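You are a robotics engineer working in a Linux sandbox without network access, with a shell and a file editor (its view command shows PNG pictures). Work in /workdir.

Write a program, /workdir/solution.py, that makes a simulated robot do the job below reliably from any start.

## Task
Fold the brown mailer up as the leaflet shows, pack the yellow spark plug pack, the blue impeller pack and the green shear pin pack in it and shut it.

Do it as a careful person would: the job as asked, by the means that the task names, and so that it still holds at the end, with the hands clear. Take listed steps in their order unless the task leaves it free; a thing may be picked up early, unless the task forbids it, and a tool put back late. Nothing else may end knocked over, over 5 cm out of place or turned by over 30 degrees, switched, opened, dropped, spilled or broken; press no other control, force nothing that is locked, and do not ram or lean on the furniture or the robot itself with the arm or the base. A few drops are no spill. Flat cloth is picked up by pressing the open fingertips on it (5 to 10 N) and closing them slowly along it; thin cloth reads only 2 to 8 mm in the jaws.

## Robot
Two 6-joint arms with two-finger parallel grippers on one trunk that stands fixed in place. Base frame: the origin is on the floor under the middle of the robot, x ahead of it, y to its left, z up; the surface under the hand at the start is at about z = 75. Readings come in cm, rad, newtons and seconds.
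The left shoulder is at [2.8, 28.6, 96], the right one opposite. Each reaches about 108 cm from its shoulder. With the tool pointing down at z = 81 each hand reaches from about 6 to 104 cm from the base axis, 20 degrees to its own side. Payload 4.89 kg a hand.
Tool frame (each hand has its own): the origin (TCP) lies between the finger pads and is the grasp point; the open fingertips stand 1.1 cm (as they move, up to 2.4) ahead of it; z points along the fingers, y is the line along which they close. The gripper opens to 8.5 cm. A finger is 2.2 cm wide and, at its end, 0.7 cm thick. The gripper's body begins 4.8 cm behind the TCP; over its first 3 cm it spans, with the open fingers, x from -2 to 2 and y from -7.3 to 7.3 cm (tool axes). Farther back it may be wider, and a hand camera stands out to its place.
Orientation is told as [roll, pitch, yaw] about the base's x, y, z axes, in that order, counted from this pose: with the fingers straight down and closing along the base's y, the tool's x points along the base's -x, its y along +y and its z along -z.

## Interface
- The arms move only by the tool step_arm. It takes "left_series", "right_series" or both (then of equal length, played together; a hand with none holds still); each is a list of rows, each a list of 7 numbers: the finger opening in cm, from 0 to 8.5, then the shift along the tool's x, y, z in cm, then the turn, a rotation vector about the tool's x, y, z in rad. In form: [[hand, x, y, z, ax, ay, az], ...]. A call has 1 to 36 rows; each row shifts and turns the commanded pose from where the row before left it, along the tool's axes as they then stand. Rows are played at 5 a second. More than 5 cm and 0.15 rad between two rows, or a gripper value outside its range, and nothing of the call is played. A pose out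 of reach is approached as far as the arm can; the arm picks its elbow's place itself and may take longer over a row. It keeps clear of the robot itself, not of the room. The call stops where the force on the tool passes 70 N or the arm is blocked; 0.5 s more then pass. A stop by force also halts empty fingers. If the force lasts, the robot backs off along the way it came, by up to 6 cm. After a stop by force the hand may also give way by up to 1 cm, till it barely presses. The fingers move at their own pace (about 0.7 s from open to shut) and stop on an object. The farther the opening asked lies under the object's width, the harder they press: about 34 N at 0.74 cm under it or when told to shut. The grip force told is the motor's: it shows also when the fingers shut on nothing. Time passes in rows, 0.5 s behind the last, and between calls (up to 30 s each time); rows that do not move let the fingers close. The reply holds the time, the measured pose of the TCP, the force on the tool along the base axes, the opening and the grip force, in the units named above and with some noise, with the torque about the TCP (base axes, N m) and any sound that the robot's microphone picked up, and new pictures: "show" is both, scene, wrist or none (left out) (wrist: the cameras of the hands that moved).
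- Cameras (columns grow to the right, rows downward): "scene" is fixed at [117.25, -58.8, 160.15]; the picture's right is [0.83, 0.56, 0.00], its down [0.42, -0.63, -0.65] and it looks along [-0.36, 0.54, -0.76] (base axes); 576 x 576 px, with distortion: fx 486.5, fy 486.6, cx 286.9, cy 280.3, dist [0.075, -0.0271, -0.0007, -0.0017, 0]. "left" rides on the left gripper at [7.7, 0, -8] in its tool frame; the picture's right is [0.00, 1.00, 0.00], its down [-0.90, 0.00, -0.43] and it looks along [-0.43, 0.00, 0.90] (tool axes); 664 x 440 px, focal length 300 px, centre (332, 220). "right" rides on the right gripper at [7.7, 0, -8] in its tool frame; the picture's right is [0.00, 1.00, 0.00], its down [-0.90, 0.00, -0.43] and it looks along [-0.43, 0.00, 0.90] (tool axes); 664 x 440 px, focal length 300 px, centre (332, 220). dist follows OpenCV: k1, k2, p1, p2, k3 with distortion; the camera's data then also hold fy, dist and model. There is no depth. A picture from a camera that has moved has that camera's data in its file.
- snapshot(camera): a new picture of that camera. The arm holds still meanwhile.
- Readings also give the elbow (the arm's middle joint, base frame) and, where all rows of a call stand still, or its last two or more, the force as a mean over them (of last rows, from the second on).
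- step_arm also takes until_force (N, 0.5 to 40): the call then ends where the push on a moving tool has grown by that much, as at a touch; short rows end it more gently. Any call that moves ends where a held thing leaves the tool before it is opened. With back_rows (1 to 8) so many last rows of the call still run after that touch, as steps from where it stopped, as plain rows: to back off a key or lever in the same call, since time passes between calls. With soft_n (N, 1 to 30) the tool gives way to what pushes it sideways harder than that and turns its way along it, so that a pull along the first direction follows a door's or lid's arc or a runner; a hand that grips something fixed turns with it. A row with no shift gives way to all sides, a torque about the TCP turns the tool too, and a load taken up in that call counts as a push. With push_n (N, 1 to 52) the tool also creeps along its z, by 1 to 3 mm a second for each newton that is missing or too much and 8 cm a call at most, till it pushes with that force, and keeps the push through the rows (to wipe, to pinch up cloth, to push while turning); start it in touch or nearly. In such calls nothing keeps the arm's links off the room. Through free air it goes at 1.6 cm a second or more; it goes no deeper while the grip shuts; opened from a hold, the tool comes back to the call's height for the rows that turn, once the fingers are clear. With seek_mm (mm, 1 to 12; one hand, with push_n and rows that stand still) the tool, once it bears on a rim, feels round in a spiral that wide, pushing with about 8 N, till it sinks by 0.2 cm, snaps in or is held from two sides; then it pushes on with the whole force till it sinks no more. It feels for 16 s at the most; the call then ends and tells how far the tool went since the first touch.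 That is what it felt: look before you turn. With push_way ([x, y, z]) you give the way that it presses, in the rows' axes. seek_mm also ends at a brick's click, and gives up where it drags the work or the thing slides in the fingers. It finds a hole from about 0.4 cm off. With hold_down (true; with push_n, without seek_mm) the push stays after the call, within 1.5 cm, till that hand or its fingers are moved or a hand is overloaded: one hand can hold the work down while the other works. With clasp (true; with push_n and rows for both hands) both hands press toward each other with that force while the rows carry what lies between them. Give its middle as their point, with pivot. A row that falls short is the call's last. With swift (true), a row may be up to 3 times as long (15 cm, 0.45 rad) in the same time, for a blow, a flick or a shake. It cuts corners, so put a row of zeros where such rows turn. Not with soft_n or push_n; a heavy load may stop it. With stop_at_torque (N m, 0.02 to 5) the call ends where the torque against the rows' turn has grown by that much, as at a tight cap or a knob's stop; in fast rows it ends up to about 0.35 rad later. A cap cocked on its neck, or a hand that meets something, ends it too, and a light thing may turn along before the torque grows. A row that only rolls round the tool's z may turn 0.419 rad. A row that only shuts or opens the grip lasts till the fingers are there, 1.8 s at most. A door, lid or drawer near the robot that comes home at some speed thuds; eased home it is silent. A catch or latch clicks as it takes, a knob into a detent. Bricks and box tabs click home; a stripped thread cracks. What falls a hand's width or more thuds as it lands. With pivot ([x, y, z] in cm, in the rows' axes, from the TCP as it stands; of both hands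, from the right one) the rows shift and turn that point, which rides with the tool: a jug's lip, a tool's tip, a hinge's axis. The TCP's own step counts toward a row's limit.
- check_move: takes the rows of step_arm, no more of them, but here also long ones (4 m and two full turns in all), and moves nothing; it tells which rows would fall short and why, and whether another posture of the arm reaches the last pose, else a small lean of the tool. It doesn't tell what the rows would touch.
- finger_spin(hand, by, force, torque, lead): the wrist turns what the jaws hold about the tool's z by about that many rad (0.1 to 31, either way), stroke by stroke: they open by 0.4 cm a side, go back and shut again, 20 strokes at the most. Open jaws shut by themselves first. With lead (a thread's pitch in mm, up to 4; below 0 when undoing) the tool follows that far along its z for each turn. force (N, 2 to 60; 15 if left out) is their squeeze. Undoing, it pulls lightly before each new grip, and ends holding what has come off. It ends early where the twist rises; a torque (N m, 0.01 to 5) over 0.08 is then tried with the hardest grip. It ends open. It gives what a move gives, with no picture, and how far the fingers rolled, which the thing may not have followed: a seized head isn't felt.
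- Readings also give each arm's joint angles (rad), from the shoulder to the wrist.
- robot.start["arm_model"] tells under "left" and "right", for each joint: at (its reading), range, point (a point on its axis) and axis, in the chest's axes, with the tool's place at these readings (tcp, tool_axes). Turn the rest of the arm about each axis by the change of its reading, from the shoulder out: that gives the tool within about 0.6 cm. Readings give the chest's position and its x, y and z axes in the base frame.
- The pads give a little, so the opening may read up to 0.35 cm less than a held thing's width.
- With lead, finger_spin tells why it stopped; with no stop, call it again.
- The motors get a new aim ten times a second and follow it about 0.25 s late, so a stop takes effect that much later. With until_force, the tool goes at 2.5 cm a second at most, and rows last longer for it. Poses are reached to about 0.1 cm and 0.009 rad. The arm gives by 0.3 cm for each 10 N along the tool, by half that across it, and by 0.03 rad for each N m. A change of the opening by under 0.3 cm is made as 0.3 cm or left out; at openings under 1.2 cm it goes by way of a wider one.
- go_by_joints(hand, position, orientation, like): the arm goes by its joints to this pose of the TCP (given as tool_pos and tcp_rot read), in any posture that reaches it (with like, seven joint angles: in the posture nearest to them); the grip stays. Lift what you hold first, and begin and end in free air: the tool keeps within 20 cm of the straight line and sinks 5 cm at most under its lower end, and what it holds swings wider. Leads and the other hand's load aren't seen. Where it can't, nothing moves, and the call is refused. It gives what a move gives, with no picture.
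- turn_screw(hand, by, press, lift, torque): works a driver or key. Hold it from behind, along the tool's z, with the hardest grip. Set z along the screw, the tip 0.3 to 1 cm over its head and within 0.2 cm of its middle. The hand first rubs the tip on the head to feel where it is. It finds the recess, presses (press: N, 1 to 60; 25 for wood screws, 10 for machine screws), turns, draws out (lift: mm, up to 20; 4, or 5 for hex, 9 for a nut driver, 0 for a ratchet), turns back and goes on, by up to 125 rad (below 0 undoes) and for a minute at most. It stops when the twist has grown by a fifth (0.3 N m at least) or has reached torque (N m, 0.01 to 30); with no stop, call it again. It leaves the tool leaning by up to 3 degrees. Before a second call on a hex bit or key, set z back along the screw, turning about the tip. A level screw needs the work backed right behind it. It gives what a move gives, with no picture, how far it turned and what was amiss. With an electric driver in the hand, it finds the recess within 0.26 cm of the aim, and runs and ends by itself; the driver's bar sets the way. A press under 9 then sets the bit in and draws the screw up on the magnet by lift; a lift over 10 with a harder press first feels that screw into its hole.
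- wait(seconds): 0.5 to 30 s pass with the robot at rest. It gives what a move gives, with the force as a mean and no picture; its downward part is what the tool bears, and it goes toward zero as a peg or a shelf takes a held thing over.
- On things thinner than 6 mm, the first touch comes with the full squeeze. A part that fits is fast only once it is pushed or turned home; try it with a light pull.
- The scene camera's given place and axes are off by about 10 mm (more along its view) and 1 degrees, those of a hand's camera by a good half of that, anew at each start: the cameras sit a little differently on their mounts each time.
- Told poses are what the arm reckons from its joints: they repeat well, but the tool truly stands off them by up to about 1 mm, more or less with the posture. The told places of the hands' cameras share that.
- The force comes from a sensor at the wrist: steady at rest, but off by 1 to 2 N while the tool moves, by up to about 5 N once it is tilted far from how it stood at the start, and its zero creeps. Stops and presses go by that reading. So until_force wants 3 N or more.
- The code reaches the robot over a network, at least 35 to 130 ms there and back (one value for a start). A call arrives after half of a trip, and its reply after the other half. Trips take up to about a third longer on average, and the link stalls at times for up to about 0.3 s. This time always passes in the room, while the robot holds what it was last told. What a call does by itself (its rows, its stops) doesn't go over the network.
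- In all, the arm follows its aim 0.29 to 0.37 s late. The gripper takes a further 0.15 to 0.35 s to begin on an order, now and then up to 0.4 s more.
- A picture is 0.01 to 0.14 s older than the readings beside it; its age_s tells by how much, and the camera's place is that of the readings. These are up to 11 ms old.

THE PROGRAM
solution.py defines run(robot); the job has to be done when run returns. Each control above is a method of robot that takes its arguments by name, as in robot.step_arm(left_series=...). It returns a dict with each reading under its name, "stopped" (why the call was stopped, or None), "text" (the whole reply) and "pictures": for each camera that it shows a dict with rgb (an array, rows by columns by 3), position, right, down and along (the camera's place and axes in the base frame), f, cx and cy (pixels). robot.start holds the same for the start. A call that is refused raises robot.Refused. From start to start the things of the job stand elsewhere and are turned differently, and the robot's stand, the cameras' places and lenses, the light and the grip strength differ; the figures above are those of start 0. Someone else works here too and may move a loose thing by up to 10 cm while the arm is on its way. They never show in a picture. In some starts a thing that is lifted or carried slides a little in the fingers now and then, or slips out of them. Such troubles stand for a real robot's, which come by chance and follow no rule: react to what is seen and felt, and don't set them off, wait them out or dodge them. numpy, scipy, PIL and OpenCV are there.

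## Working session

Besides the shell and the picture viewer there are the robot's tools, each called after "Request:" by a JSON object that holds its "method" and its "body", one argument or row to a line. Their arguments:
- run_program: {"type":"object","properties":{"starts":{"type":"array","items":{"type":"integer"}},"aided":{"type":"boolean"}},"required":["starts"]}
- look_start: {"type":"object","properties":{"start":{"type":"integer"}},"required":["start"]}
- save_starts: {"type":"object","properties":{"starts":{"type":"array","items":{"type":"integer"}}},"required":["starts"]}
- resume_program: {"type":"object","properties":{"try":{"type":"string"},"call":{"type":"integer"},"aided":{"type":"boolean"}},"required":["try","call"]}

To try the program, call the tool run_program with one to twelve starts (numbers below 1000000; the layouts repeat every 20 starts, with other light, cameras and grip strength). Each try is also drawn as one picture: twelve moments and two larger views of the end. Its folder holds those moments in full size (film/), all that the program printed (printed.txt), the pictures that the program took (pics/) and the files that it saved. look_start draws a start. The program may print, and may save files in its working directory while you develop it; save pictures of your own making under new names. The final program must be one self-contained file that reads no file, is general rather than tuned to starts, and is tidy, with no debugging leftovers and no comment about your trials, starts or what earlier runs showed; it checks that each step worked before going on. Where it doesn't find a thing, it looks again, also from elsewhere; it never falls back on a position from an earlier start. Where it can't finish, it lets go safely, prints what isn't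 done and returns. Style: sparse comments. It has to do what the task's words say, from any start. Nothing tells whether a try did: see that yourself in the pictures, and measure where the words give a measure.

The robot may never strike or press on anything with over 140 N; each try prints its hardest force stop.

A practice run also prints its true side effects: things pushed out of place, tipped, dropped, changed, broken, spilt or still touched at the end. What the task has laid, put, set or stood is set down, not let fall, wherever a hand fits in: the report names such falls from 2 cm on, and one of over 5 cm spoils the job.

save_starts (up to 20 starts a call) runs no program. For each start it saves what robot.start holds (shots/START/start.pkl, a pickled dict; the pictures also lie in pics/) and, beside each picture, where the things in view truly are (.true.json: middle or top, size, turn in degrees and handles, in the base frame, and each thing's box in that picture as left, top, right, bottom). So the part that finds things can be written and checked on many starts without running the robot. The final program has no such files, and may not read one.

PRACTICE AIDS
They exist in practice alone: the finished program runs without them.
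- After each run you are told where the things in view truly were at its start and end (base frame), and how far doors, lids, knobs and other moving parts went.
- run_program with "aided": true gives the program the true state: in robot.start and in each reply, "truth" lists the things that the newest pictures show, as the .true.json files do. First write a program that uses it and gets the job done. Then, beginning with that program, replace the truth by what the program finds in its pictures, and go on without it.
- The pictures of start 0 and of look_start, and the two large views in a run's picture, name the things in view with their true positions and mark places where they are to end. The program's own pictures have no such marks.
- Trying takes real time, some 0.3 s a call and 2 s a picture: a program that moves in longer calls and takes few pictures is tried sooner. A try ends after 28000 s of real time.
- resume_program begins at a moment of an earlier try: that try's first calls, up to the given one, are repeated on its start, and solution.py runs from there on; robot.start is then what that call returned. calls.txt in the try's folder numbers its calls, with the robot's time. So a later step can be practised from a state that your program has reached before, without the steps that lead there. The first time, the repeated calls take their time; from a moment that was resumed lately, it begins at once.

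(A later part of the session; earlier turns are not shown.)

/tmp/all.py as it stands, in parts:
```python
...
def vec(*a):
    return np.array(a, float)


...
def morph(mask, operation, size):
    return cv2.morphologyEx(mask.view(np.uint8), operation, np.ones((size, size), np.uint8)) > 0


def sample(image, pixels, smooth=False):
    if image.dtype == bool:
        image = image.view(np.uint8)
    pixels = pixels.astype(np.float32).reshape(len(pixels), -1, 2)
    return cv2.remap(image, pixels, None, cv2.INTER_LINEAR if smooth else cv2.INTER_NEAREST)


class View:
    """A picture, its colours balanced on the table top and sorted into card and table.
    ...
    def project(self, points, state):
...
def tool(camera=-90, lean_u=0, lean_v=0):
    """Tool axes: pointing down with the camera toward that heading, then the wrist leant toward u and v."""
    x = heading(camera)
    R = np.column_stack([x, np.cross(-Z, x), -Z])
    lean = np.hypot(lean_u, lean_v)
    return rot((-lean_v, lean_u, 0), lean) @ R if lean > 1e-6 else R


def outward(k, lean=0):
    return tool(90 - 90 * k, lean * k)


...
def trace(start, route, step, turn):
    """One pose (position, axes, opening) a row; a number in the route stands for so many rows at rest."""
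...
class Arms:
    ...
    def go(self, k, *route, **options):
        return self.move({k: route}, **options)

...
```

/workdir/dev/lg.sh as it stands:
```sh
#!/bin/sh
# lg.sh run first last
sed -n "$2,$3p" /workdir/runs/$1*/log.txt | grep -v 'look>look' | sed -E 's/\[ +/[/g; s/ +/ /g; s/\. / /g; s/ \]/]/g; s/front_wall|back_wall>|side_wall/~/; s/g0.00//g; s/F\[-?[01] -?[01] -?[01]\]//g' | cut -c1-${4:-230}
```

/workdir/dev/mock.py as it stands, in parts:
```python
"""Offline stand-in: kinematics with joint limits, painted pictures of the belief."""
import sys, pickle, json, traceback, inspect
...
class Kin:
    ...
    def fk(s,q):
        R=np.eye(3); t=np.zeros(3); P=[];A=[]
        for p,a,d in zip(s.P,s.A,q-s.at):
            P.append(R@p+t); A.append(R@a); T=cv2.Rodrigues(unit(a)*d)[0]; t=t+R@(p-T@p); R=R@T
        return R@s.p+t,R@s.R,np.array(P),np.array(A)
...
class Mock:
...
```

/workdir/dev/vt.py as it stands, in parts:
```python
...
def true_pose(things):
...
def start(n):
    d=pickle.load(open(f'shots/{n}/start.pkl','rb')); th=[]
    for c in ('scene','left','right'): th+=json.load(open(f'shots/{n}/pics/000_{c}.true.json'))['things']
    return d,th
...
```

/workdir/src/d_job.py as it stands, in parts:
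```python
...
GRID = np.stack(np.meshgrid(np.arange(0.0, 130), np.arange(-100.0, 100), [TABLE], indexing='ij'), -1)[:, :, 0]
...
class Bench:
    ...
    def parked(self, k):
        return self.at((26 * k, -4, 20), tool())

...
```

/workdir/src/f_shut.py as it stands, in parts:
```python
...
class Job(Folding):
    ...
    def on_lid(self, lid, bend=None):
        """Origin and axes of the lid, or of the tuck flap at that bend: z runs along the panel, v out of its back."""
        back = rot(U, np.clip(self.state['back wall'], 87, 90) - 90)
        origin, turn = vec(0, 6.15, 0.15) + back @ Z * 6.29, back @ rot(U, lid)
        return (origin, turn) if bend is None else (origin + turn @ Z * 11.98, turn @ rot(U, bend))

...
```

```bash
cd /workdir && grep "lock" runs/052_start4/log.txt | sed -E 's/\[ +/[/g; s/ +/ /g; s/\. / /g; s/ \]/]/g' | cut -c1-240; echo; grep "lock" runs/049_start3/log.txt | sed -E 's/\[ +/[/g; s/ +/ /g; s/\. / /g; s/ \]/]/g' | cut -c1-240;  echo; grep "lock" runs/050_start3/log.txt | sed -E 's/\[ +/[/g; s/ +/ /g; s/\. / /g; s/ \]/]/g' | cut -c1-240
```

```text
145 301s side_wall>lock L[-10.09 -0.09 2.18]F[0 1 -1]g2.09 | Ltop=72 Linner=99 stopped in row 4 (left hand): the held thing left the tool; the commanded pose is now the measured one
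146 302s side_wall>lock L[-9.99 -0.04 2.19]F[0 1 -1]g2.21 | Linner=97 
147 304s side_wall>lock L[-9.85 0.99 2.14]F[-3 0 -3]g1.99 | stopped in row 5 (left hand): the held thing left the tool; the commanded pose is now the measured one
148 307s side_wall>lock L[-10.33 1.39 2.21]F[1 0 0]g0.91 | Ltop=68 Linner=112 y=18.0 
149 309s side_wall>lock R[4.27 -6.18 2.84]F[-4 2 -3]g0.29 L[-10.32 1.43 2.08]F[-4 -3 27]g0.96 | Ltop=77 Linner=103 
150 311s side_wall>lock R[4.28 -6.18 2.84]F[-4 2 -3]g0.29 L[-10.3 1.48 1.59]F[-4 -2 27]g0.91 | Ltop=80 Linner=100 heard: click, click
151 312s side_wall>lock>relax L[-10.29 1.42 1.61]F[-2 0 -2]g0.96 | back=87 
152 313s side_wall>lock>set_gap L[-10.27 1.39 1.67]F[-4 0 -2]g2.52 | y=17.9 
153 315s side_wall>lock L[-10.01 -0 10.11]F[0 0 -1]g2.52 | 
178 357s side_wall>lock R[9.84 -0.05 2.3]F[0 -1 3]g2.47 | Rtop=84 Rinner=81 
179 361s side_wall>lock R[10.24 1.46 2.35]F[-1 -5 7]g0.91 | Rtop=71 Rinner=109 
180 363s side_wall>lock R[10.23 1.47 2.09]F[5 -3 28]g0.96 | Rtop=81 Rinner=99 heard: click, click
181 364s side_wall>lock>relax R[10.22 1.45 2.11]F[1 -1 1]g0.96 | 
182 366s side_wall>lock>set_gap R[10.24 1.39 2.1]F[2 -1 0]g2.52 | Rinner=98 
183 367s side_wall>lock R[9.92 0.03 10.04]F[1 -1 -1]g2.52 | 
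276 530s tuck_flap L[-18.39 -3.71 19.74]F[3 1 2]g3.48 | x=58.1 stopped in row 18 (left hand): the arm was blocked (forearm on something outside); the commanded pose is now the measured one the left forearm leant on something, up to 51 N har
TROUBLE stopped in row 18 (left hand): the arm was blocked (forearm on something outside); the commanded pose is now the measured one

156 304s side_wall>lock L[-10.12 -0.03 1.79]F[0 0 6]g0.91 | Ltop=70 Linner=110 
157 306s side_wall>lock>relax L[-10.21 -0.09 1.79]F[0 -1 0]g1.33 | Linner=108 
158 307s side_wall>lock L[-10.47 1.39 2.51]F[4 -3 0]g1.40 | Ltop=74 Linner=106 
159 310s side_wall>lock L[-10.52 1.42 1.35]F[4 -1 2]g1.44 | Ltop=79 Linner=101 
160 311s side_wall>lock L[-10.51 1.46 1.14]F[5 -2 8]g1.40 | back=88 heard: click, click
161 313s side_wall>lock L[-10.14 -0.07 10.02]F[0 -1 -1]g2.52 | 
186 355s side_wall>lock R[10.14 -0 1.99]F[6 -1 7]g1.08 | Rtop=69 Rinner=109 
187 356s side_wall>lock>relax R[10.1 -0.03 1.96]F[2 1 -1]g1.33 | 
188 358s side_wall>lock R[10.49 1.37 2.61]F[-4 -3 0]g1.36 | x=50.1 
189 360s side_wall>lock R[10.53 1.46 1.34]F[-4 -1 3]g1.33 | 
190 362s side_wall>lock R[10.52 1.43 1.25]F[-5 1 8]g1.33 | 
191 363s side_wall>lock R[10.52 1.4 1.17]F[-3 0 17]g1.33 | x=50.0 
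192 365s side_wall>lock R[9.92 -0.05 10.05]F[0 1 0]g2.52 | 
213 402s side_wall>lock R[10.03 -0.01 1.96]F[4 0 5]g0.94 L[-4.36 -6.29 2.89]F[-5 0 0]g0.32 | Rtop=66 Rinner=113 y=18.4 
214 403s side_wall>lock>relax R[10 -0.09 1.99]F[1 0 0]g1.47 | Rtop=72 Rinner=101 y=18.2 
215 405s side_wall>lock R[10.23 1.29 2.73]F[-2 -2 0]g1.29 | Rtop=70 Rinner=106 x=50.2 y=18.0 stopped in row 5 (right hand): the held thing left the tool; the commanded pose is now the measured one
216 406s side_wall>lock R[10.36 1.41 2.62]F[-7 -3 4]g1.36 L[-3.94 -6.09 2.88]F[5 2 0]g0.32 | 
217 408s side_wall>lock R[10.4 1.5 1.49]F[-6 -1 5]g1.33 L[-3.92 -6.14 2.89]F[4 0 1]g0.32 | y=17.9 
218 410s side_wall>lock R[10.34 1.52 1.24]F[-7 -1 9]g1.33 L[-3.92 -6.14 2.89]F[4 1 1]g0.32 | 
219 411s side_wall>lock R[10.34 1.51 1.19]F[-6 -2 16]g1.33 | 
220 413s side_wall>lock R[10 0.05 10.04]F[0 0 0]g2.52 | 

156 302s side_wall>lock L[-9.89 -0.09 2.19]F[3 -1 0]g2.42 | Ltop=79 Linner=88 
157 304s side_wall>lock L[-9.93 1.3 2.39]F[0 -1 0]g2.03 | Ltop=75 Linner=96 stopped in row 6 (left hand): the held thing left the tool; the commanded pose is now the measured one
158 307s side_wall>lock L[-10.27 1.52 2.1]F[5 -3 2]g0.91 | Ltop=69 Linner=111 x=50.4 
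159 309s side_wall>lock L[-10.24 1.53 1.91]F[-1 -5 25]g0.94 | back=87 Ltop=81 Linner=99 heard: click, click
160 310s side_wall>lock>relax L[-10.21 1.52 1.94]F[2 -2 0]g0.94 | 
161 311s side_wall>lock>set_gap L[-10.24 1.48 1.95]F[1 0 -1]g2.55 | 
162 313s side_wall>lock L[-9.97 0.04 10.05]F[0 0 0]g2.55 | 
187 353s side_wall>lock R[9.87 0 2.29]F[-1 0 2]g2.76 | Rtop=91 Rinner=70 x=50.0 
188 357s side_wall>lock R[10.31 1.47 2.51]F[-2 -3 11]g0.94 | Rtop=71 Rinner=109 x=50.1 
189 359s side_wall>lock R[10.27 1.5 2.1]F[8 -5 30]g0.94 | back=89 Rtop=81 Rinner=100 heard: click, click
190 360s side_wall>lock>relax R[10.27 1.48 2.13]F[-1 -1 3]g0.94 | 
191 361s side_wall>lock>set_gap R[10.28 1.46 2.05]F[-1 -1 0]g2.55 | 
192 363s side_wall>lock R[9.99 -0.06 10.01]F[0 0 0]g2.55 | 
```

```bash
cd /workdir && cat runs/052_start7/log.txt | cut -c1-420 | sed -n 7,20p; python3 - <<'E'
import sys
sys.argv=['x']
exec(open('dev/mock.py').read().split("if __name__")[0])
for n in range(20):
    s,th=start(n); t=true_pose(th); lf=[x for x in th if 'leaflet' in x['name']]; b=[x for x in th if 'board' in x['name']]
    print(n,np.round([t['x'],t['y'],t['yaw']]),'leaflet',lf and np.round(lf[0]['centre'][:2]),'board',b and (np.round(b[0]['centre'][:2]),round(b[0]['yaw'])), 'chest', s['chest position'] if 'chest position' in s else '')
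E
```

```text
survey [(89, 0.46), (203, 0.91), (201, 0.91)] [ 0.03 -0.12  0.23] [-0.05 -0.05 -0.5   0.07  0.14 -0.47] [ 0.31 -0.1  -1.25 -0.03  0.13  0.03]
== 0 raising the front wall after call 9 t=12
10 front_wall>reaches check left hand would fall short: row 2 (row 2: the arm would meet the other arm; short by 5.8 cm and 0.0 rad; another posture of the arm reaches the last pose)
right hand would fall short: row 2 (row 2: the arm would meet the other arm; short by 3.5 cm and 0.0 rad; another posture of the arm reaches the 
11 front_wall>reaches check left hand would fall short: row 1, 2, 3, 4 (row 1: the arm would meet the robot's body; short by 7.1 cm and 0.279 rad; another posture of the arm reaches the last pose)
TROUBLE the front wall is out of reach
12 15s withdraw>relax R[24.01 -1.53 14.06]F[ 0 -1 0]g0.00 | 
13 17s withdraw R[29.64 -1.35 20.29]F[ 0 -1 -1]g0.00 | 
14 18s withdraw>relax L[-23.96 -3.2  14.04]F[0 1 0]g0.00 | 
15 20s withdraw L[-29.63 -3.44 20.24]F[ 0 1 -1]g0.00 | 
16 22s withdraw R[25.96 -4.08 20.08]F[0 0 0]g0.00 L[-26.01 -3.98 19.97]F[ 0 -1 0]g0.00 | 
17 23s look>look R[25.94 -4.08 20.06]F[0 0 0]g0.00 L[-26.02 -3.98 20.01]F[ 0 -1 0]g0.00 | 
   look 19   [(391, 0.93), (392, 0.93), (393, 0.93)] {'x': -0.0, 'y': -0.13, 'yaw': 0.2}
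20 front_wall>reaches check left hand would fall short: row 2 (row 2: the arm would meet the other arm; short by 6.1 cm and 0.0 rad; another posture of the arm reaches the last pose)
0 [ 90. -18.  90.] leaflet [ 45. -20.] board [] chest [-0.02, 0.01, 95.99]
1 [  53.    9. -121.] leaflet [] board (array([ 49., -24.]), -91) chest [-0.0, 0.01, 96.0]
2 [ 46.  18. -74.] leaflet [91. 20.] board (array([ 51., -17.]), -91) chest [-0.01, -0.0, 96.01]
3 [ 53.  19. -89.] leaflet [] board (array([ 53., -23.]), 94) chest [0.03, -0.01, 95.99]
4 [  47.   10. -117.] leaflet [] board (array([ 51., -22.]), -90) chest [-0.01, 0.01, 96.01]
5 [ 54.   8. -67.] leaflet [] board (array([ 60., -24.]), -91) chest [0.01, -0.01, 95.99]
6 [ 58.  32. -64.] leaflet [] board (array([58., -0.]), 81) chest [-0.0, -0.02, 96.01]
7 [ 48.  26. -92.] leaflet [90. 32.] board (array([46., -8.]), -86) chest [0.0, -0.01, 95.99]
8 [  53.   31. -103.] leaflet [] board (array([56., -8.]), -90) chest [-0.01, -0.01, 96.0]
9 [ 46.  23. -77.] leaflet [90. 26.] board (array([ 48., -11.]), 88) chest [-0.02, 0.01, 95.99]
10 [ 52.  19. -93.] leaflet [] board (array([ 58., -22.]), -89) chest [-0.0, -0.01, 96.01]
11 [  51.   16. -108.] leaflet [] board (array([ 54., -24.]), 89) chest [-0.04, -0.01, 96.0]
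12 [ 52.  23. -44.] leaflet [] board (array([ 45., -10.]), 95) chest [0.0, 0.01, 96.01]
13 [ 53.  15. -63.] leaflet [] board (array([ 63., -17.]), -89) chest [0.02, -0.01, 95.98]
14 [ 53.  15. -69.] leaflet [] board (array([ 60., -24.]), -112) chest [-0.0, 0.0, 96.01]
15 [  52.    5. -127.] leaflet [91. 12.] board (array([ 50., -30.]), -91) chest [-0.0, 0.01, 96.0]
16 [ 53.  10. -65.] leaflet [] board (array([ 56., -24.]), -89) chest [-0.0, 0.0, 96.0]
17 [ 54.   7. -53.] leaflet [] board (array([ 60., -23.]), 81) chest [-0.01, -0.0, 95.98]
18 [  48.   20. -105.] leaflet [] board (array([ 50., -14.]), -69) chest [0.01, -0.02, 96.01]
19 [ 46.  18. -52.] leaflet [] board (array([ 55., -17.]), 57) chest [0.0, -0.0, 96.01]
```

```bash
cd /workdir && dev/lg.sh 052_start4 8 56 200; echo; dev/lg.sh 052_start19 8 54 200
```

```text
== 0 raising the front wall after call 9 t=12
10 ~>reaches check left hand would fall short: row 2, 3, 4 (row 2: the arm would meet the robot's body; short by 7.4 cm and 0.0 rad; another posture of the arm reaches the last pose)
11 ~>reaches check every row is in reach
12 17s ~ R[18.11 -12.06 18.07] L[-2.02 1.99 12.03] | 
 look 15 [(275, 0.96)] {'x': -0.14, 'y': -0.05, 'yaw': 0.2}
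16 20s ~>press L[2.03 1.95 0.48]F[1 1 2] | 
17 22s ~>press L[2 1.98 0.34]F[-1 -1 21] | 
18 24s ~>press L[1.99 1.98 0.33]F[3 3 26] | 
19 25s ~ R[10.12 -12.06 18.04] L[1.99 1.98 0.33]F[4 3 26] | 
 look 21 [(153, 0.98), (151, 0.97), (149, 0.97)] {'x': -0.15, 'y': -0.05, 'yaw': 0.1}
22 28s ~>prise R[3.09 -14.38 0.41] L[1.98 1.99 0.32]F[3 3 26] | 
23 30s ~>prise R[3.09 -14.4 -0.01] L[1.98 1.99 0.32]F[3 4 26] | 
24 31s ~>prise R[3.09 -14.4 -0.01] L[1.98 1.99 0.32]F[3 4 26] | 
25 32s ~>prise R[3.06 -13.59 0.02] L[1.98 1.99 0.32]F[3 3 26] | 
26 34s ~>prise R[3.06 -13.4 0.05]F[-1 -5 0] L[1.98 1.99 0.32]F[3 4 26] | 
27 36s ~>prise R[3.07 -13.4 0.06]F[1 -10 2] L[1.98 1.99 0.33]F[3 3 26] | 
28 40s ~>prise R[4.07 -15.07 5.56] L[1.97 1.99 0.32]F[3 3 26] | 
29 41s ~ R[10.1 -12.08 18.06] L[1.97 1.99 0.32]F[2 3 26] | 
 look 31 [(148, 0.98), (147, 0.97), (148, 0.97)] {'x': -0.14, 'y': -0.05, 'yaw': 0.1}
32 45s ~>prise R[3.07 -14.4 0.36] L[1.98 1.98 0.32]F[2 3 26] | 
33 46s ~>prise R[3.09 -14.39 -0.03] L[1.98 1.98 0.32]F[3 3 26] | 
34 48s ~>prise R[3.09 -14.39 -0.03] L[1.98 1.98 0.32]F[3 3 26] | 
35 49s ~>prise R[3.05 -13.55 0.02] L[1.98 1.98 0.32]F[3 3 26] | 
36 51s ~>prise R[3.07 -13.39 0.01]F[0 -5 2] L[1.97 1.98 0.32]F[2 3 26] | 
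37 52s ~>prise R[3.07 -13.39 0.02]F[0 -13 0] L[1.97 1.98 0.33]F[3 4 26] | 
38 56s ~>prise R[4.04 -15.02 5.56] L[1.98 2 0.33]F[3 4 26] | 
39 58s ~ R[10.11 -11.94 18.01] L[1.97 2.01 0.33]F[2 3 26] | 
 look 41 [(152, 0.98), (155, 0.98), (155, 0.98)] {'x': -0.17, 'y': -0.05, 'yaw': 0.2}
42 62s ~>prise R[3.06 -14.38 0.35] L[1.96 2.01 0.32]F[3 3 25] | 
43 63s ~>prise R[3.09 -14.38 -0.04] L[1.96 2 0.33]F[3 4 25] | 
44 64s ~>prise R[3.09 -14.38 -0.04] L[1.96 2 0.32]F[3 3 26] | 
45 66s ~>prise R[3.05 -13.53 0.01] L[1.96 2 0.32]F[3 3 26] | 
46 67s ~>prise R[3.08 -13.35 -0.03]F[0 -4 0] L[1.96 2 0.33]F[2 4 25] | 
47 69s ~>prise R[3.08 -13.34 -0.02]F[0 -12 1] L[1.96 2.01 0.33]F[3 4 25] | 
48 73s ~>prise R[4.07 -14.99 5.52] L[1.98 2.06 0.32]F[3 6 24] | front=16 
49 74s ~ R[10.04 -11.94 17.97] L[1.98 2.05 0.32]F[2 5 25] | 
 look 51 [(153, 0.97), (153, 0.98), (155, 0.98)] {'x': -0.21, 'y': -0.05, 'yaw': 0.1}
52 82s ~ R[4.54 -2.13 3.23]F[5 -9 10] L[1.97 2.02 0.32]F[2 6 24] | front=143 RfrontE=-16 LfrontE=-16 
53 91s ~>wait R[4.55 -2.03 3.07]F[3 -6 7] L[1.96 2.01 0.32]F[3 5 25] | front=145 RfrontE=-24 LfrontE=-24 
54 94s ~ R[10.09 -12.01 18.03] L[1.97 2 0.32]F[2 4 26] | front=86 RfrontE=-10 LfrontE=-10 
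 look 56 [(137, 0.93), (136, 0.92), (143, 0.93)] {'x': -0.0, 'y': -0.14, 'yaw': -0.0}
57 98s ~>lift_off L[-4.97 1.35 11.46]F[2 0 1] | 
58 99s ~ R[26.04 -3.96 19.94] | 

== 0 raising the front wall after call 9 t=12
10 ~>reaches check every row is in reach
11 ~>reaches check every row is in reach
12 17s ~ R[17.91 -11.98 18.05] L[-1.97 2 12.05] | 
 look 15 [(281, 0.94)] {'x': 0.04, 'y': -0.08, 'yaw': 0.0}
16 20s ~>press L[2.01 1.93 0.5] | 
17 22s ~>press L[2.03 1.96 0.33]F[2 -3 19] | 
18 23s ~>press L[2.03 1.96 0.33]F[0 4 24] | 
19 25s ~ R[9.93 -12.02 18.03] L[2.03 1.96 0.33]F[0 4 24] | 
 look 21 [(122, 0.96), (121, 0.96), (122, 0.97)] {'x': 0.07, 'y': -0.13, 'yaw': 0.1}
22 28s ~>prise R[2.92 -14.3 0.36] L[1.97 1.96 0.33]F[0 4 25] | 
23 30s ~>prise R[2.91 -14.33 -0.02]F[1 -1 2] L[1.98 1.96 0.33]F[0 4 24] | 
24 31s ~>prise R[2.91 -14.33 -0.02]F[0 -1 2] L[1.98 1.96 0.33]F[0 4 24] | 
25 32s ~>prise R[2.94 -13.53 0.01]F[0 -2 -1] L[1.98 1.96 0.33]F[0 4 24] | 
26 34s ~>prise R[2.93 -13.53 0.02]F[0 -9 2] L[1.98 1.96 0.33]F[0 4 24] | 
27 38s ~>prise R[3.95 -15.02 5.55] L[1.98 1.95 0.33]F[0 2 25] | 
28 40s ~ R[9.95 -11.99 18.07] L[1.98 1.95 0.33]F[0 1 25] | 
 look 30 [(121, 0.98), (125, 0.98), (127, 0.98)] {'x': 0.06, 'y': -0.11, 'yaw': 0.1}
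31 43s ~>prise R[3.01 -14.33 0.32] L[1.99 1.94 0.33]F[0 1 25] | 
32 45s ~>prise R[3 -14.29 -0.03]F[0 0 2] L[1.99 1.94 0.33]F[0 2 25] | 
33 46s ~>prise R[2.98 -14.28 0.08] L[1.99 1.94 0.33]F[0 2 25] | 
34 47s ~>prise R[2.92 -13.54 0.1]F[0 -3 1] L[1.99 1.94 0.33]F[0 2 25] | 
35 49s ~>prise R[2.92 -13.53 0.11]F[1 -13 3] L[1.99 1.94 0.33]F[0 2 24] | 
36 53s ~>prise R[4 -15.01 5.56] L[1.99 1.94 0.33]F[0 3 25] | 
37 54s ~ R[9.96 -12.01 18.06] L[1.99 1.94 0.33]F[0 2 25] | 
 look 39 [(124, 0.98), (125, 0.96), (124, 0.96)] {'x': 0.06, 'y': -0.12, 'yaw': 0.1}
40 58s ~>prise R[3 -14.31 0.34] L[1.99 1.95 0.33]F[0 1 25] | 
41 60s ~>prise R[2.96 -14.23 -0.03]F[1 0 2] L[2 1.94 0.33]F[0 2 25] | 
42 60s ~>prise R[2.95 -14.26 -0.03] L[2 1.94 0.33]F[1 2 25] | 
43 62s ~>prise R[2.93 -13.54 -0.02]F[1 -2 0] L[1.99 1.93 0.33]F[1 2 25] | 
44 64s ~>prise R[2.93 -13.53 -0.01]F[2 -12 2] L[1.99 1.93 0.33]F[0 2 24] | 
45 68s ~>prise R[4.02 -15.03 5.59] L[1.99 1.95 0.33]F[0 2 25] | front=16 
46 69s ~ R[9.98 -11.97 18.03] L[1.99 1.95 0.33]F[0 2 25] | 
 look 48 [(118, 0.93), (122, 0.96), (122, 0.96)] {'x': 0.06, 'y': -0.12, 'yaw': 0.1}
49 77s ~ R[4.44 -2.17 3.2]F[2 -15 8] L[1.99 1.94 0.33]F[0 2 24] | front=144 RfrontE=-19 LfrontE=-19 
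50 86s ~>wait R[4.47 -2.01 3.03]F[1 -9 5] L[1.99 1.95 0.33]F[1 2 24] | front=147 RfrontE=-28 LfrontE=-28 
51 89s ~ R[9.93 -11.98 18.06] L[1.99 1.95 0.33]F[1 1 25] | front=87 RfrontE=-13 LfrontE=-13 
 look 53 [(127, 0.95), (127, 0.93), (127, 0.93)] {'front': -10.7, 'x': 0.17, 'y': 0.02, 'yaw': -0.1}
54 92s ~>lift_off L[-5.06 1.51 11.44] | 
55 94s ~ R[25.95 -3.94 20] | 
== 1 raising the back wall after call 55 t=94
```

```bash
cd /workdir && ls runs/052_start4 runs/052_start4/film | head -40; n=$(grep -n "== 11" runs/052_start4/log.txt | cut -d: -f1); dev/lg.sh 052_start4 $((n-4)) $((n+24)) 330; sed -n 270,280p runs/052_start4/calls.txt | cut -c1-200
```

```text
runs/052_start4:
belief.pkl
calls.txt
film
film.png
log.txt
pics
printed.txt
solution.py

runs/052_start4/film:
00_0s.png
01_26s.png
02_51s.png
03_82s.png
04_109s.png
05_139s.png
06_179s.png
07_236s.png
08_299s.png
09_391s.png
10_487s.png
11_600s.png
270 517s wings R[9.25 -5.09 12.63]F[3 -1 0]g1.99 L[-9.26 -5.15 12.57]F[-4 -1 -2]g1.99 | 
271 521s wings R[22.07 -3.95 19.98]g1.99 L[-22.04 -3.98 19.98]g1.99 | 
 look 274 [(268, 0.99), (264, 0.99), (264, 0.99)] {'x': -0.08, 'y': -0.03, 'yaw': -0.0}
== 11 bending the tuck flap after call 274 t=522
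275 526s tuck_flap>back R[0.11 5.52 8.57]F[2 2 1] | back=91 lid=39 
276 530s tuck_flap L[-18.39 -3.71 19.74]F[3 1 2]g3.48 | x=58.1 stopped in row 18 (left hand): the arm was blocked (forearm on something outside); the commanded pose is now the measured one the left forearm leant on something, up to 51 N hardest press of base, trunk or arm so far: 50 N
TROUBLE stopped in row 18 (left hand): the arm was blocked (forearm on something outside); the commanded pose is now the measured one
277 531s withdraw>relax R[0.12 5.41 8.54]F[2 1 0] | the left forearm leant on something, up to 15 N hardest press of base, trunk or arm so far: 50 N
278 534s withdraw R[5.6 8.49 20.52]F[2 1 -1] L[-18.39 -3.75 19.74]F[3 1 2]g3.48 | the left forearm leant on something, up to 15 N hardest press of base, trunk or arm so far: 50 N
279 535s withdraw>relax L[-18.7 -3.66 19.86]F[3 1 2]g5.47 | the left forearm leant on something, up to 17 N hardest press of base, trunk or arm so far: 50 N
280 537s withdraw L[-25.92 -0.78 21.47]F[3 1 2]g5.47 | the left forearm leant on something, up to 12 N hardest press of base, trunk or arm so far: 50 N
281 541s withdraw R[26.06 -3.96 19.99] L[-26.08 -4.03 19.81] | hardest press of base, trunk or arm so far: 50 N
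 look 284 [(223, 0.99), (211, 0.99), (218, 0.99)] {'x': 0.05, 'y': 0.0, 'yaw': -0.2}
285 547s tuck_flap>back R[0.03 5.44 8.55]F[2 1 1] | hardest press of base, trunk or arm so far: 50 N
286 551s tuck_flap L[-6.49 -2.83 18.58]F[0 0 2]g3.48 | hardest press of base, trunk or arm so far: 50 N
287 553s tuck_flap>set_gap L[-6.38 -2.85 18.59]F[1 0 2]g0.29 | lid=35 hardest press of base, trunk or arm so far: 50 N
288 561s tuck_flap L[-6.4 -4.7 11.91]F[1 0 2]g0.31 | lid=48 flap=90 x=58.6 hardest press of base, trunk or arm so far: 50 N
289 564s tuck_flap L[-6.38 -5.75 13.54]g0.31 | flap=57 x=58.4 hardest press of base, trunk or arm so far: 50 N
290 565s tuck_flap>set_gap L[-6.41 -5.76 13.55]g2.47 | lid=45 flap=50 hardest press of base, trunk or arm so far: 50 N
291 569s tuck_flap R[24 -4 20.03] L[-22.19 -4.1 19.96]g6.00 | hardest press of base, trunk or arm so far: 50 N
 look 294 [(190, 0.98), (191, 0.97), (189, 0.97)] {'Louter': 4.5, 'x': -0.1, 'y': 0.06, 'yaw': -0.1}
== 12 shutting the lid after call 294 t=570
295 574s shut>back R[0.01 7.31 4.28]F[1 2 0] | hardest press of base, trunk or arm so far: 50 N
296 579s shut R[0.03 7.36 4.3]F[2 4 0] L[-0.11 -2.85 10.91]F[-3 -5 1]g3.84 | lid=55 flap=110 x=58.6 hardest press of base, trunk or arm so far: 50 N
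297 583s shut L[-0.06 -4.96 8.69]g5.28 | lid=70 flap=102 x=58.3 hardest press of base, trunk or arm so far: 50 N
298 587s shut L[-0.08 -5.54 6.08]F[0 0 2]g5.28 | lid=90 flap=89 Rwing=89 Lwing=89 hardest press of base, trunk or arm so far: 50 N
270 517.0 s step_arm
271 520.8 s step_arm
272 521.8 s step_arm
273 521.9 s snapshot
274 522.0 s snapshot
275 525.8 s step_arm
276 529.9 s step_arm
277 530.9 s step_arm
278 533.8 s step_arm
279 535.2 s step_arm
280 537.4 s step_arm
```

```bash
cd /workdir && python3 - <<'E'
import sys
sys.argv=['x','a','b']
exec(open('dev/mock.py').read().split("if __name__")[0])
r=Mock(4); job=r.job=Job(r)
k=r.kin['left']; print(k.P,k.A,k.rng,k.at)
job.state.update(x=58.1,y=25,yaw=-106,lid=39); job.state['back wall']=90
job.arms.go(-1,job.at((-24,-2,14),tool(lean_u=-45)))
job.arms.go(-1,job.at((-22,-4,20),outward(-1)))
def at(lid, bend, u, gap):
    origin, turn = job.on_lid(lid, bend)
    return job.at(origin + turn @ vec(-u, 0, 3.2), turn @ np.column_stack([Z, -V, U]), 0, gap)
for name,pre in (('direct',[]),('parked',[job.parked(-1)])):
  job.arms.go(-1,job.at((-22,-4,20),outward(-1)),*pre)
  print(name)
  for i,p in enumerate(trace(job.arms.aim[-1],[at(39,0,18,3.5),at(39,0,11,3.5),at(39,0,6.3,3.5)],4,.14)):
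    job.arms.go(-1,p); a,B,P,A=k.fk(k.q)
    if i%2==0: print(i,k.q,'elbow',P[2].round(),'w1',P[3].round(),'w2',P[4].round(),'w3',P[5].round())
E
```

```text
[[  6.    42.    96.  ]
 [  3.62  28.41  96.  ]
 [ 16.59  39.43 137.08]
 [ 54.02  32.88 127.46]
 [ 51.83  20.37 127.46]
 [ 61.68  18.64 117.46]] [[ 0.    0.   -1.  ]
 [ 0.17  0.98  0.  ]
 [ 0.17  0.98  0.  ]
 [-0.17 -0.98  0.  ]
 [ 0.98 -0.17 -0.  ]
 [ 0.    0.    1.  ]] [[-2.97  2.97]
 [-1.66  1.95]
 [ 0.03  2.86]
 [-1.15  4.76]
 [-2.97  2.97]
 [-3.05  3.05]] [0.17 0.26 1.56 1.82 1.57 0.17]
direct
0 [-0.33  0.22  1.75  1.88  1.59 -2.09] elbow [ 15.  44. 137.] w1 [ 49.  56. 122.] w2 [ 53.  44. 122.] w3 [ 62.  47. 111.]
2 [-0.32  0.32  1.6   1.63  1.61 -1.89] elbow [ 19.  46. 136.] w1 [ 54.  57. 123.] w2 [ 58.  45. 123.] w3 [ 64.  48. 110.]
4 [-0.33  0.44  1.45  1.4   1.59 -1.71] elbow [ 23.  47. 134.] w1 [ 59.  59. 122.] w2 [ 63.  47. 122.] w3 [ 67.  49. 109.]
6 [-0.35  0.55  1.31  1.19  1.54 -1.54] elbow [ 27.  49. 132.] w1 [ 62.  62. 121.] w2 [ 67.  50. 121.] w3 [ 68.  50. 107.]
8 [-0.37  0.65  1.19  1.    1.48 -1.39] elbow [ 30.  51. 130.] w1 [ 65.  65. 119.] w2 [ 70.  53. 119.] w3 [ 70.  52. 105.]
10 [-0.41  0.75  1.11  0.85  1.4  -1.25] elbow [ 33.  53. 127.] w1 [ 67.  68. 116.] w2 [ 72.  56. 116.] w3 [ 70.  53. 103.]
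12 [-0.45  0.81  1.07  0.72  1.3  -1.12] elbow [ 34.  55. 125.] w1 [ 68.  71. 113.] w2 [ 73.  59. 113.] w3 [ 70.  55. 100.]
14 [-0.49  0.86  1.07  0.63  1.2  -0.99] elbow [ 35.  57. 124.] w1 [ 67.  74. 110.] w2 [ 73.  63. 110.] w3 [69. 57. 98.]
16 [-0.54  0.88  1.12  0.58  1.08 -0.87] elbow [ 34.  58. 123.] w1 [ 65.  77. 107.] w2 [ 71.  66. 107.] w3 [68. 58. 96.]
18 [-0.59  0.87  1.21  0.55  0.96 -0.75] elbow [ 33.  59. 123.] w1 [ 62.  79. 104.] w2 [ 69.  68. 104.] w3 [66. 59. 94.]
20 [-0.58  0.81  1.36  0.6   0.86 -0.68] elbow [ 32.  58. 125.] w1 [ 59.  76. 103.] w2 [ 66.  65. 103.] w3 [63. 56. 93.]
22 [-0.52  0.74  1.49  0.66  0.8  -0.68] elbow [ 31.  56. 127.] w1 [ 58.  71. 103.] w2 [ 65.  60. 103.] w3 [62. 50. 93.]
parked
0 [-0.42  0.25  1.71  1.85  1.52 -0.65] elbow [ 16.  46. 137.] w1 [ 49.  60. 122.] w2 [ 54.  49. 122.] w3 [ 62.  52. 111.]
2 [-0.46  0.35  1.57  1.59  1.41 -0.6 ] elbow [ 19.  48. 136.] w1 [ 52.  64. 122.] w2 [ 58.  53. 122.] w3 [ 64.  54. 110.]
4 [-0.49  0.46  1.46  1.35  1.29 -0.58] elbow [ 23.  50. 134.] w1 [ 55.  68. 121.] w2 [ 61.  57. 121.] w3 [ 66.  56. 107.]
6 [-0.53  0.57  1.37  1.14  1.19 -0.57] elbow [ 26.  53. 132.] w1 [ 58.  71. 118.] w2 [ 64.  61. 118.] w3 [ 66.  57. 104.]
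8 [-0.56  0.67  1.3   0.93  1.08 -0.59] elbow [ 29.  55. 129.] w1 [ 59.  75. 114.] w2 [ 66.  64. 114.] w3 [ 66.  59. 101.]
10 [-0.59  0.77  1.27  0.74  0.99 -0.62] elbow [ 31.  58. 127.] w1 [ 60.  77. 109.] w2 [ 67.  67. 109.] w3 [66. 59. 97.]
12 [-0.62  0.86  1.27  0.55  0.9  -0.68] elbow [ 33.  60. 124.] w1 [ 60.  79. 103.] w2 [ 67.  69. 103.] w3 [64. 59. 93.]
14 [-0.54  0.77  1.44  0.64  0.82 -0.68] elbow [ 32.  57. 127.] w1 [ 59.  73. 103.] w2 [ 65.  62. 103.] w3 [62. 52. 93.]
16 [-0.49  0.72  1.53  0.68  0.77 -0.68] elbow [ 31.  55. 128.] w1 [ 58.  69. 103.] w2 [ 64.  58. 103.] w3 [61. 48. 93.]
```

View /workdir/runs/052_start4/film.png

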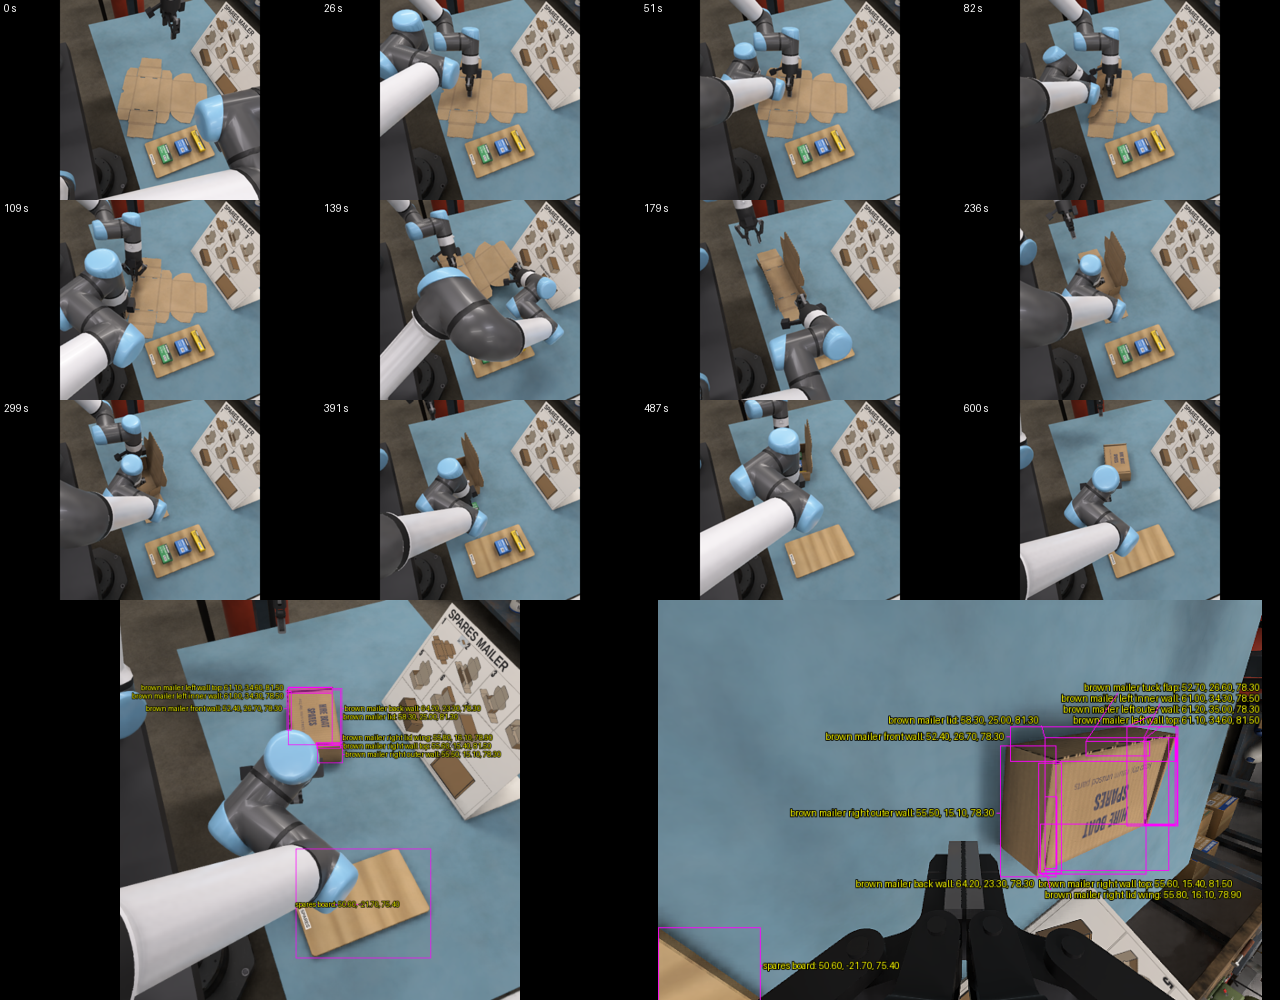

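```bash
cd /workdir && python3 - <<'E'
import cv2,numpy as np,glob
ims=[cv2.resize(cv2.imread(glob.glob(f'shots/{n}/pics/*scene.png')[0]),(300,300),interpolation=cv2.INTER_AREA) for n in range(20)]
for n,i in enumerate(ims): cv2.putText(i,str(n),(5,20),0,0.7,(0,255,255),2)
cv2.imwrite('/tmp/m.png',np.vstack([np.hstack(ims[i:i+5]) for i in range(0,20,5)]))
E
```

```text
(no output)
```

View /tmp/m.png

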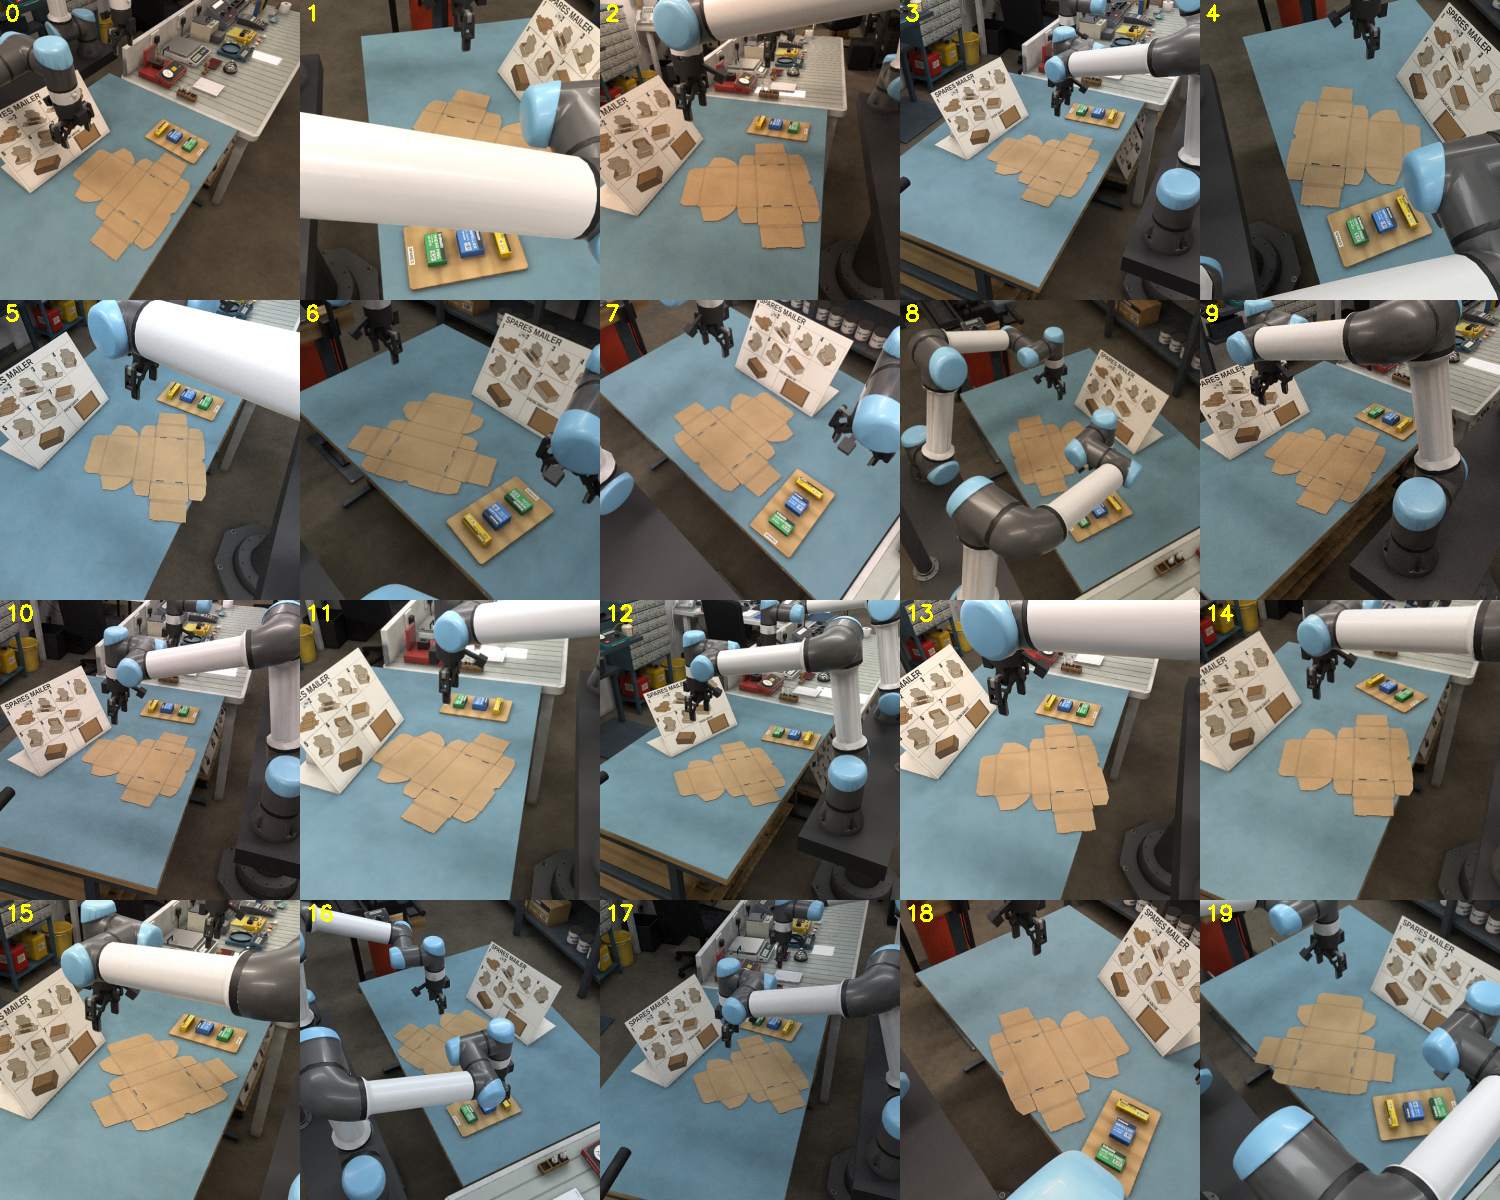

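```bash
cd /workdir && python3 - <<'E'
import sys
sys.argv=['x','a','b']
exec(open('dev/mock.py').read().split("if __name__")[0])
tiles=[]
for n in range(20):
    s,th=start(n); t=true_pose(th)
    vs=[View(c,p,np.zeros(6)) for c,p in s['pictures'].items()]
    free=morph(sum(sample(v.table,v.project(GRID,{})) for v in vs)>0,cv2.MORPH_OPEN,5)
    ys=np.flatnonzero(free[40:90].sum(0)>8)-100; xs=np.flatnonzero(free.sum(1)>15)
    print(n,'y',ys.min(),ys.max(),'x',xs.min(),xs.max(),[ (x['name'],np.round(x['centre']),x.get('size'),x.get('yaw')) for x in th if 'leaflet' in x['name']], end='\n')
    im=np.uint8(free)*200; im=cv2.resize(im[::-1,::-1],None,fx=1.5,fy=1.5); cv2.putText(im,str(n),(5,20),0,0.7,255,2); tiles.append(im)
cv2.imwrite('/tmp/m.png',np.vstack([np.hstack(tiles[i:i+5]) for i in range(0,20,5)]))
E
```

```text
0 y -70 99 x 27 105 [('mailer leaflet', array([ 45., -20.,  88.]), [42.0, 19.3, 26.5], 86.0), ('mailer leaflet', array([ 45., -20.,  88.]), [42.0, 19.3, 26.5], 86.0), ('mailer leaflet', array([ 45., -20.,  88.]), [42.0, 19.3, 26.5], 86.0)]
1 y -47 75 x 32 110 []
2 y -43 68 x 28 111 [('mailer leaflet', array([91., 20., 88.]), [42.0, 19.3, 26.5], -93.0), ('mailer leaflet', array([91., 20., 88.]), [42.0, 19.3, 26.5], -93.0), ('mailer leaflet', array([91., 20., 88.]), [42.0, 19.3, 26.5], -93.0)]
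3 y -51 71 x 2 129 []
4 y -47 77 x 30 113 []
5 y -47 65 x 41 129 []
6 y -32 87 x 40 120 []
7 y -32 87 x 30 113 [('mailer leaflet', array([90., 32., 88.]), [42.0, 19.3, 26.5], -89.0), ('mailer leaflet', array([90., 32., 88.]), [42.0, 19.3, 26.5], -89.0), ('mailer leaflet', array([90., 32., 88.]), [42.0, 19.3, 26.5], -89.0)]
8 y -35 99 x 7 116 []
9 y -41 81 x 7 111 [('mailer leaflet', array([90., 26., 88.]), [42.0, 19.3, 26.5], -91.0), ('mailer leaflet', array([90., 26., 88.]), [42.0, 19.3, 26.5], -91.0), ('mailer leaflet', array([90., 26., 88.]), [42.0, 19.3, 26.5], -91.0)]
10 y -51 73 x 1 117 []
11 y -100 67 x 28 113 []
12 y -42 76 x 0 129 []
13 y -42 77 x 41 129 []
14 y -53 70 x 41 129 []
15 y -59 66 x 32 129 [('mailer leaflet', array([91., 12., 88.]), [42.0, 19.3, 26.5], -90.0), ('mailer leaflet', array([91., 12., 88.]), [42.0, 19.3, 26.5], -90.0), ('mailer leaflet', array([91., 12., 88.]), [42.0, 19.3, 26.5], -90.0)]
16 y -48 94 x 2 118 []
17 y -74 69 x 36 117 []
18 y -38 82 x 36 117 []
19 y -43 99 x 32 115 []
```

View /tmp/m.png

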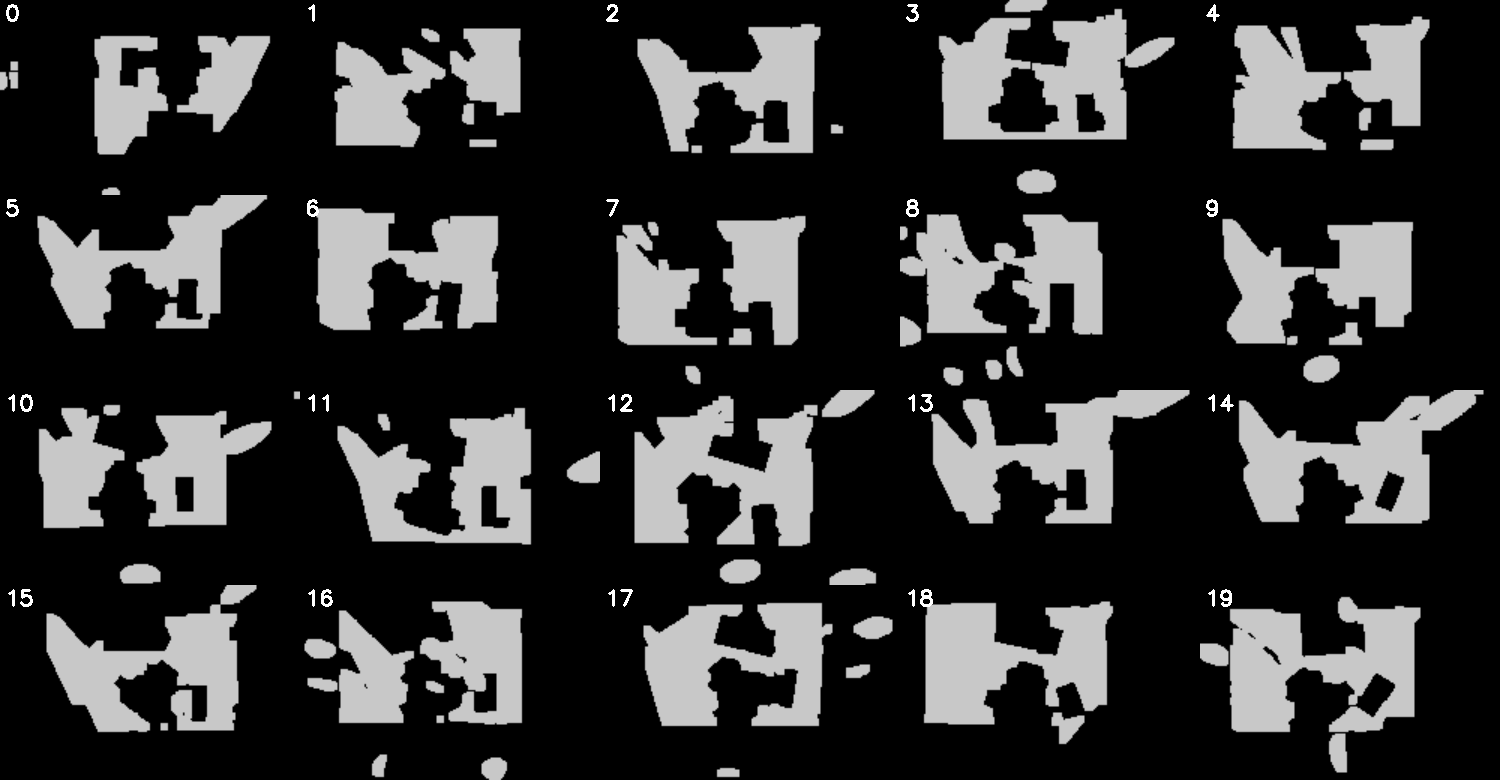

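```bash
cd /workdir && python3 - <<'E'
import cv2,numpy as np,glob
ims=[cv2.imread(glob.glob(f'shots/{n}/pics/*scene.png')[0]) for n in (8,16,4,10)]
ims=[np.uint8(255*(i/255.)**0.7) for i in ims]
cv2.imwrite('/tmp/m.png',np.vstack([np.hstack(ims[:2]),np.hstack(ims[2:])]))
E
ls runs/052_start4/pics | grep left | tail -12
```

```text
301_left.json
301_left.png
305_left.json
305_left.png
317_left.json
317_left.png
328_left.json
328_left.png
339_left.json
339_left.png
350_left.json
350_left.png
```

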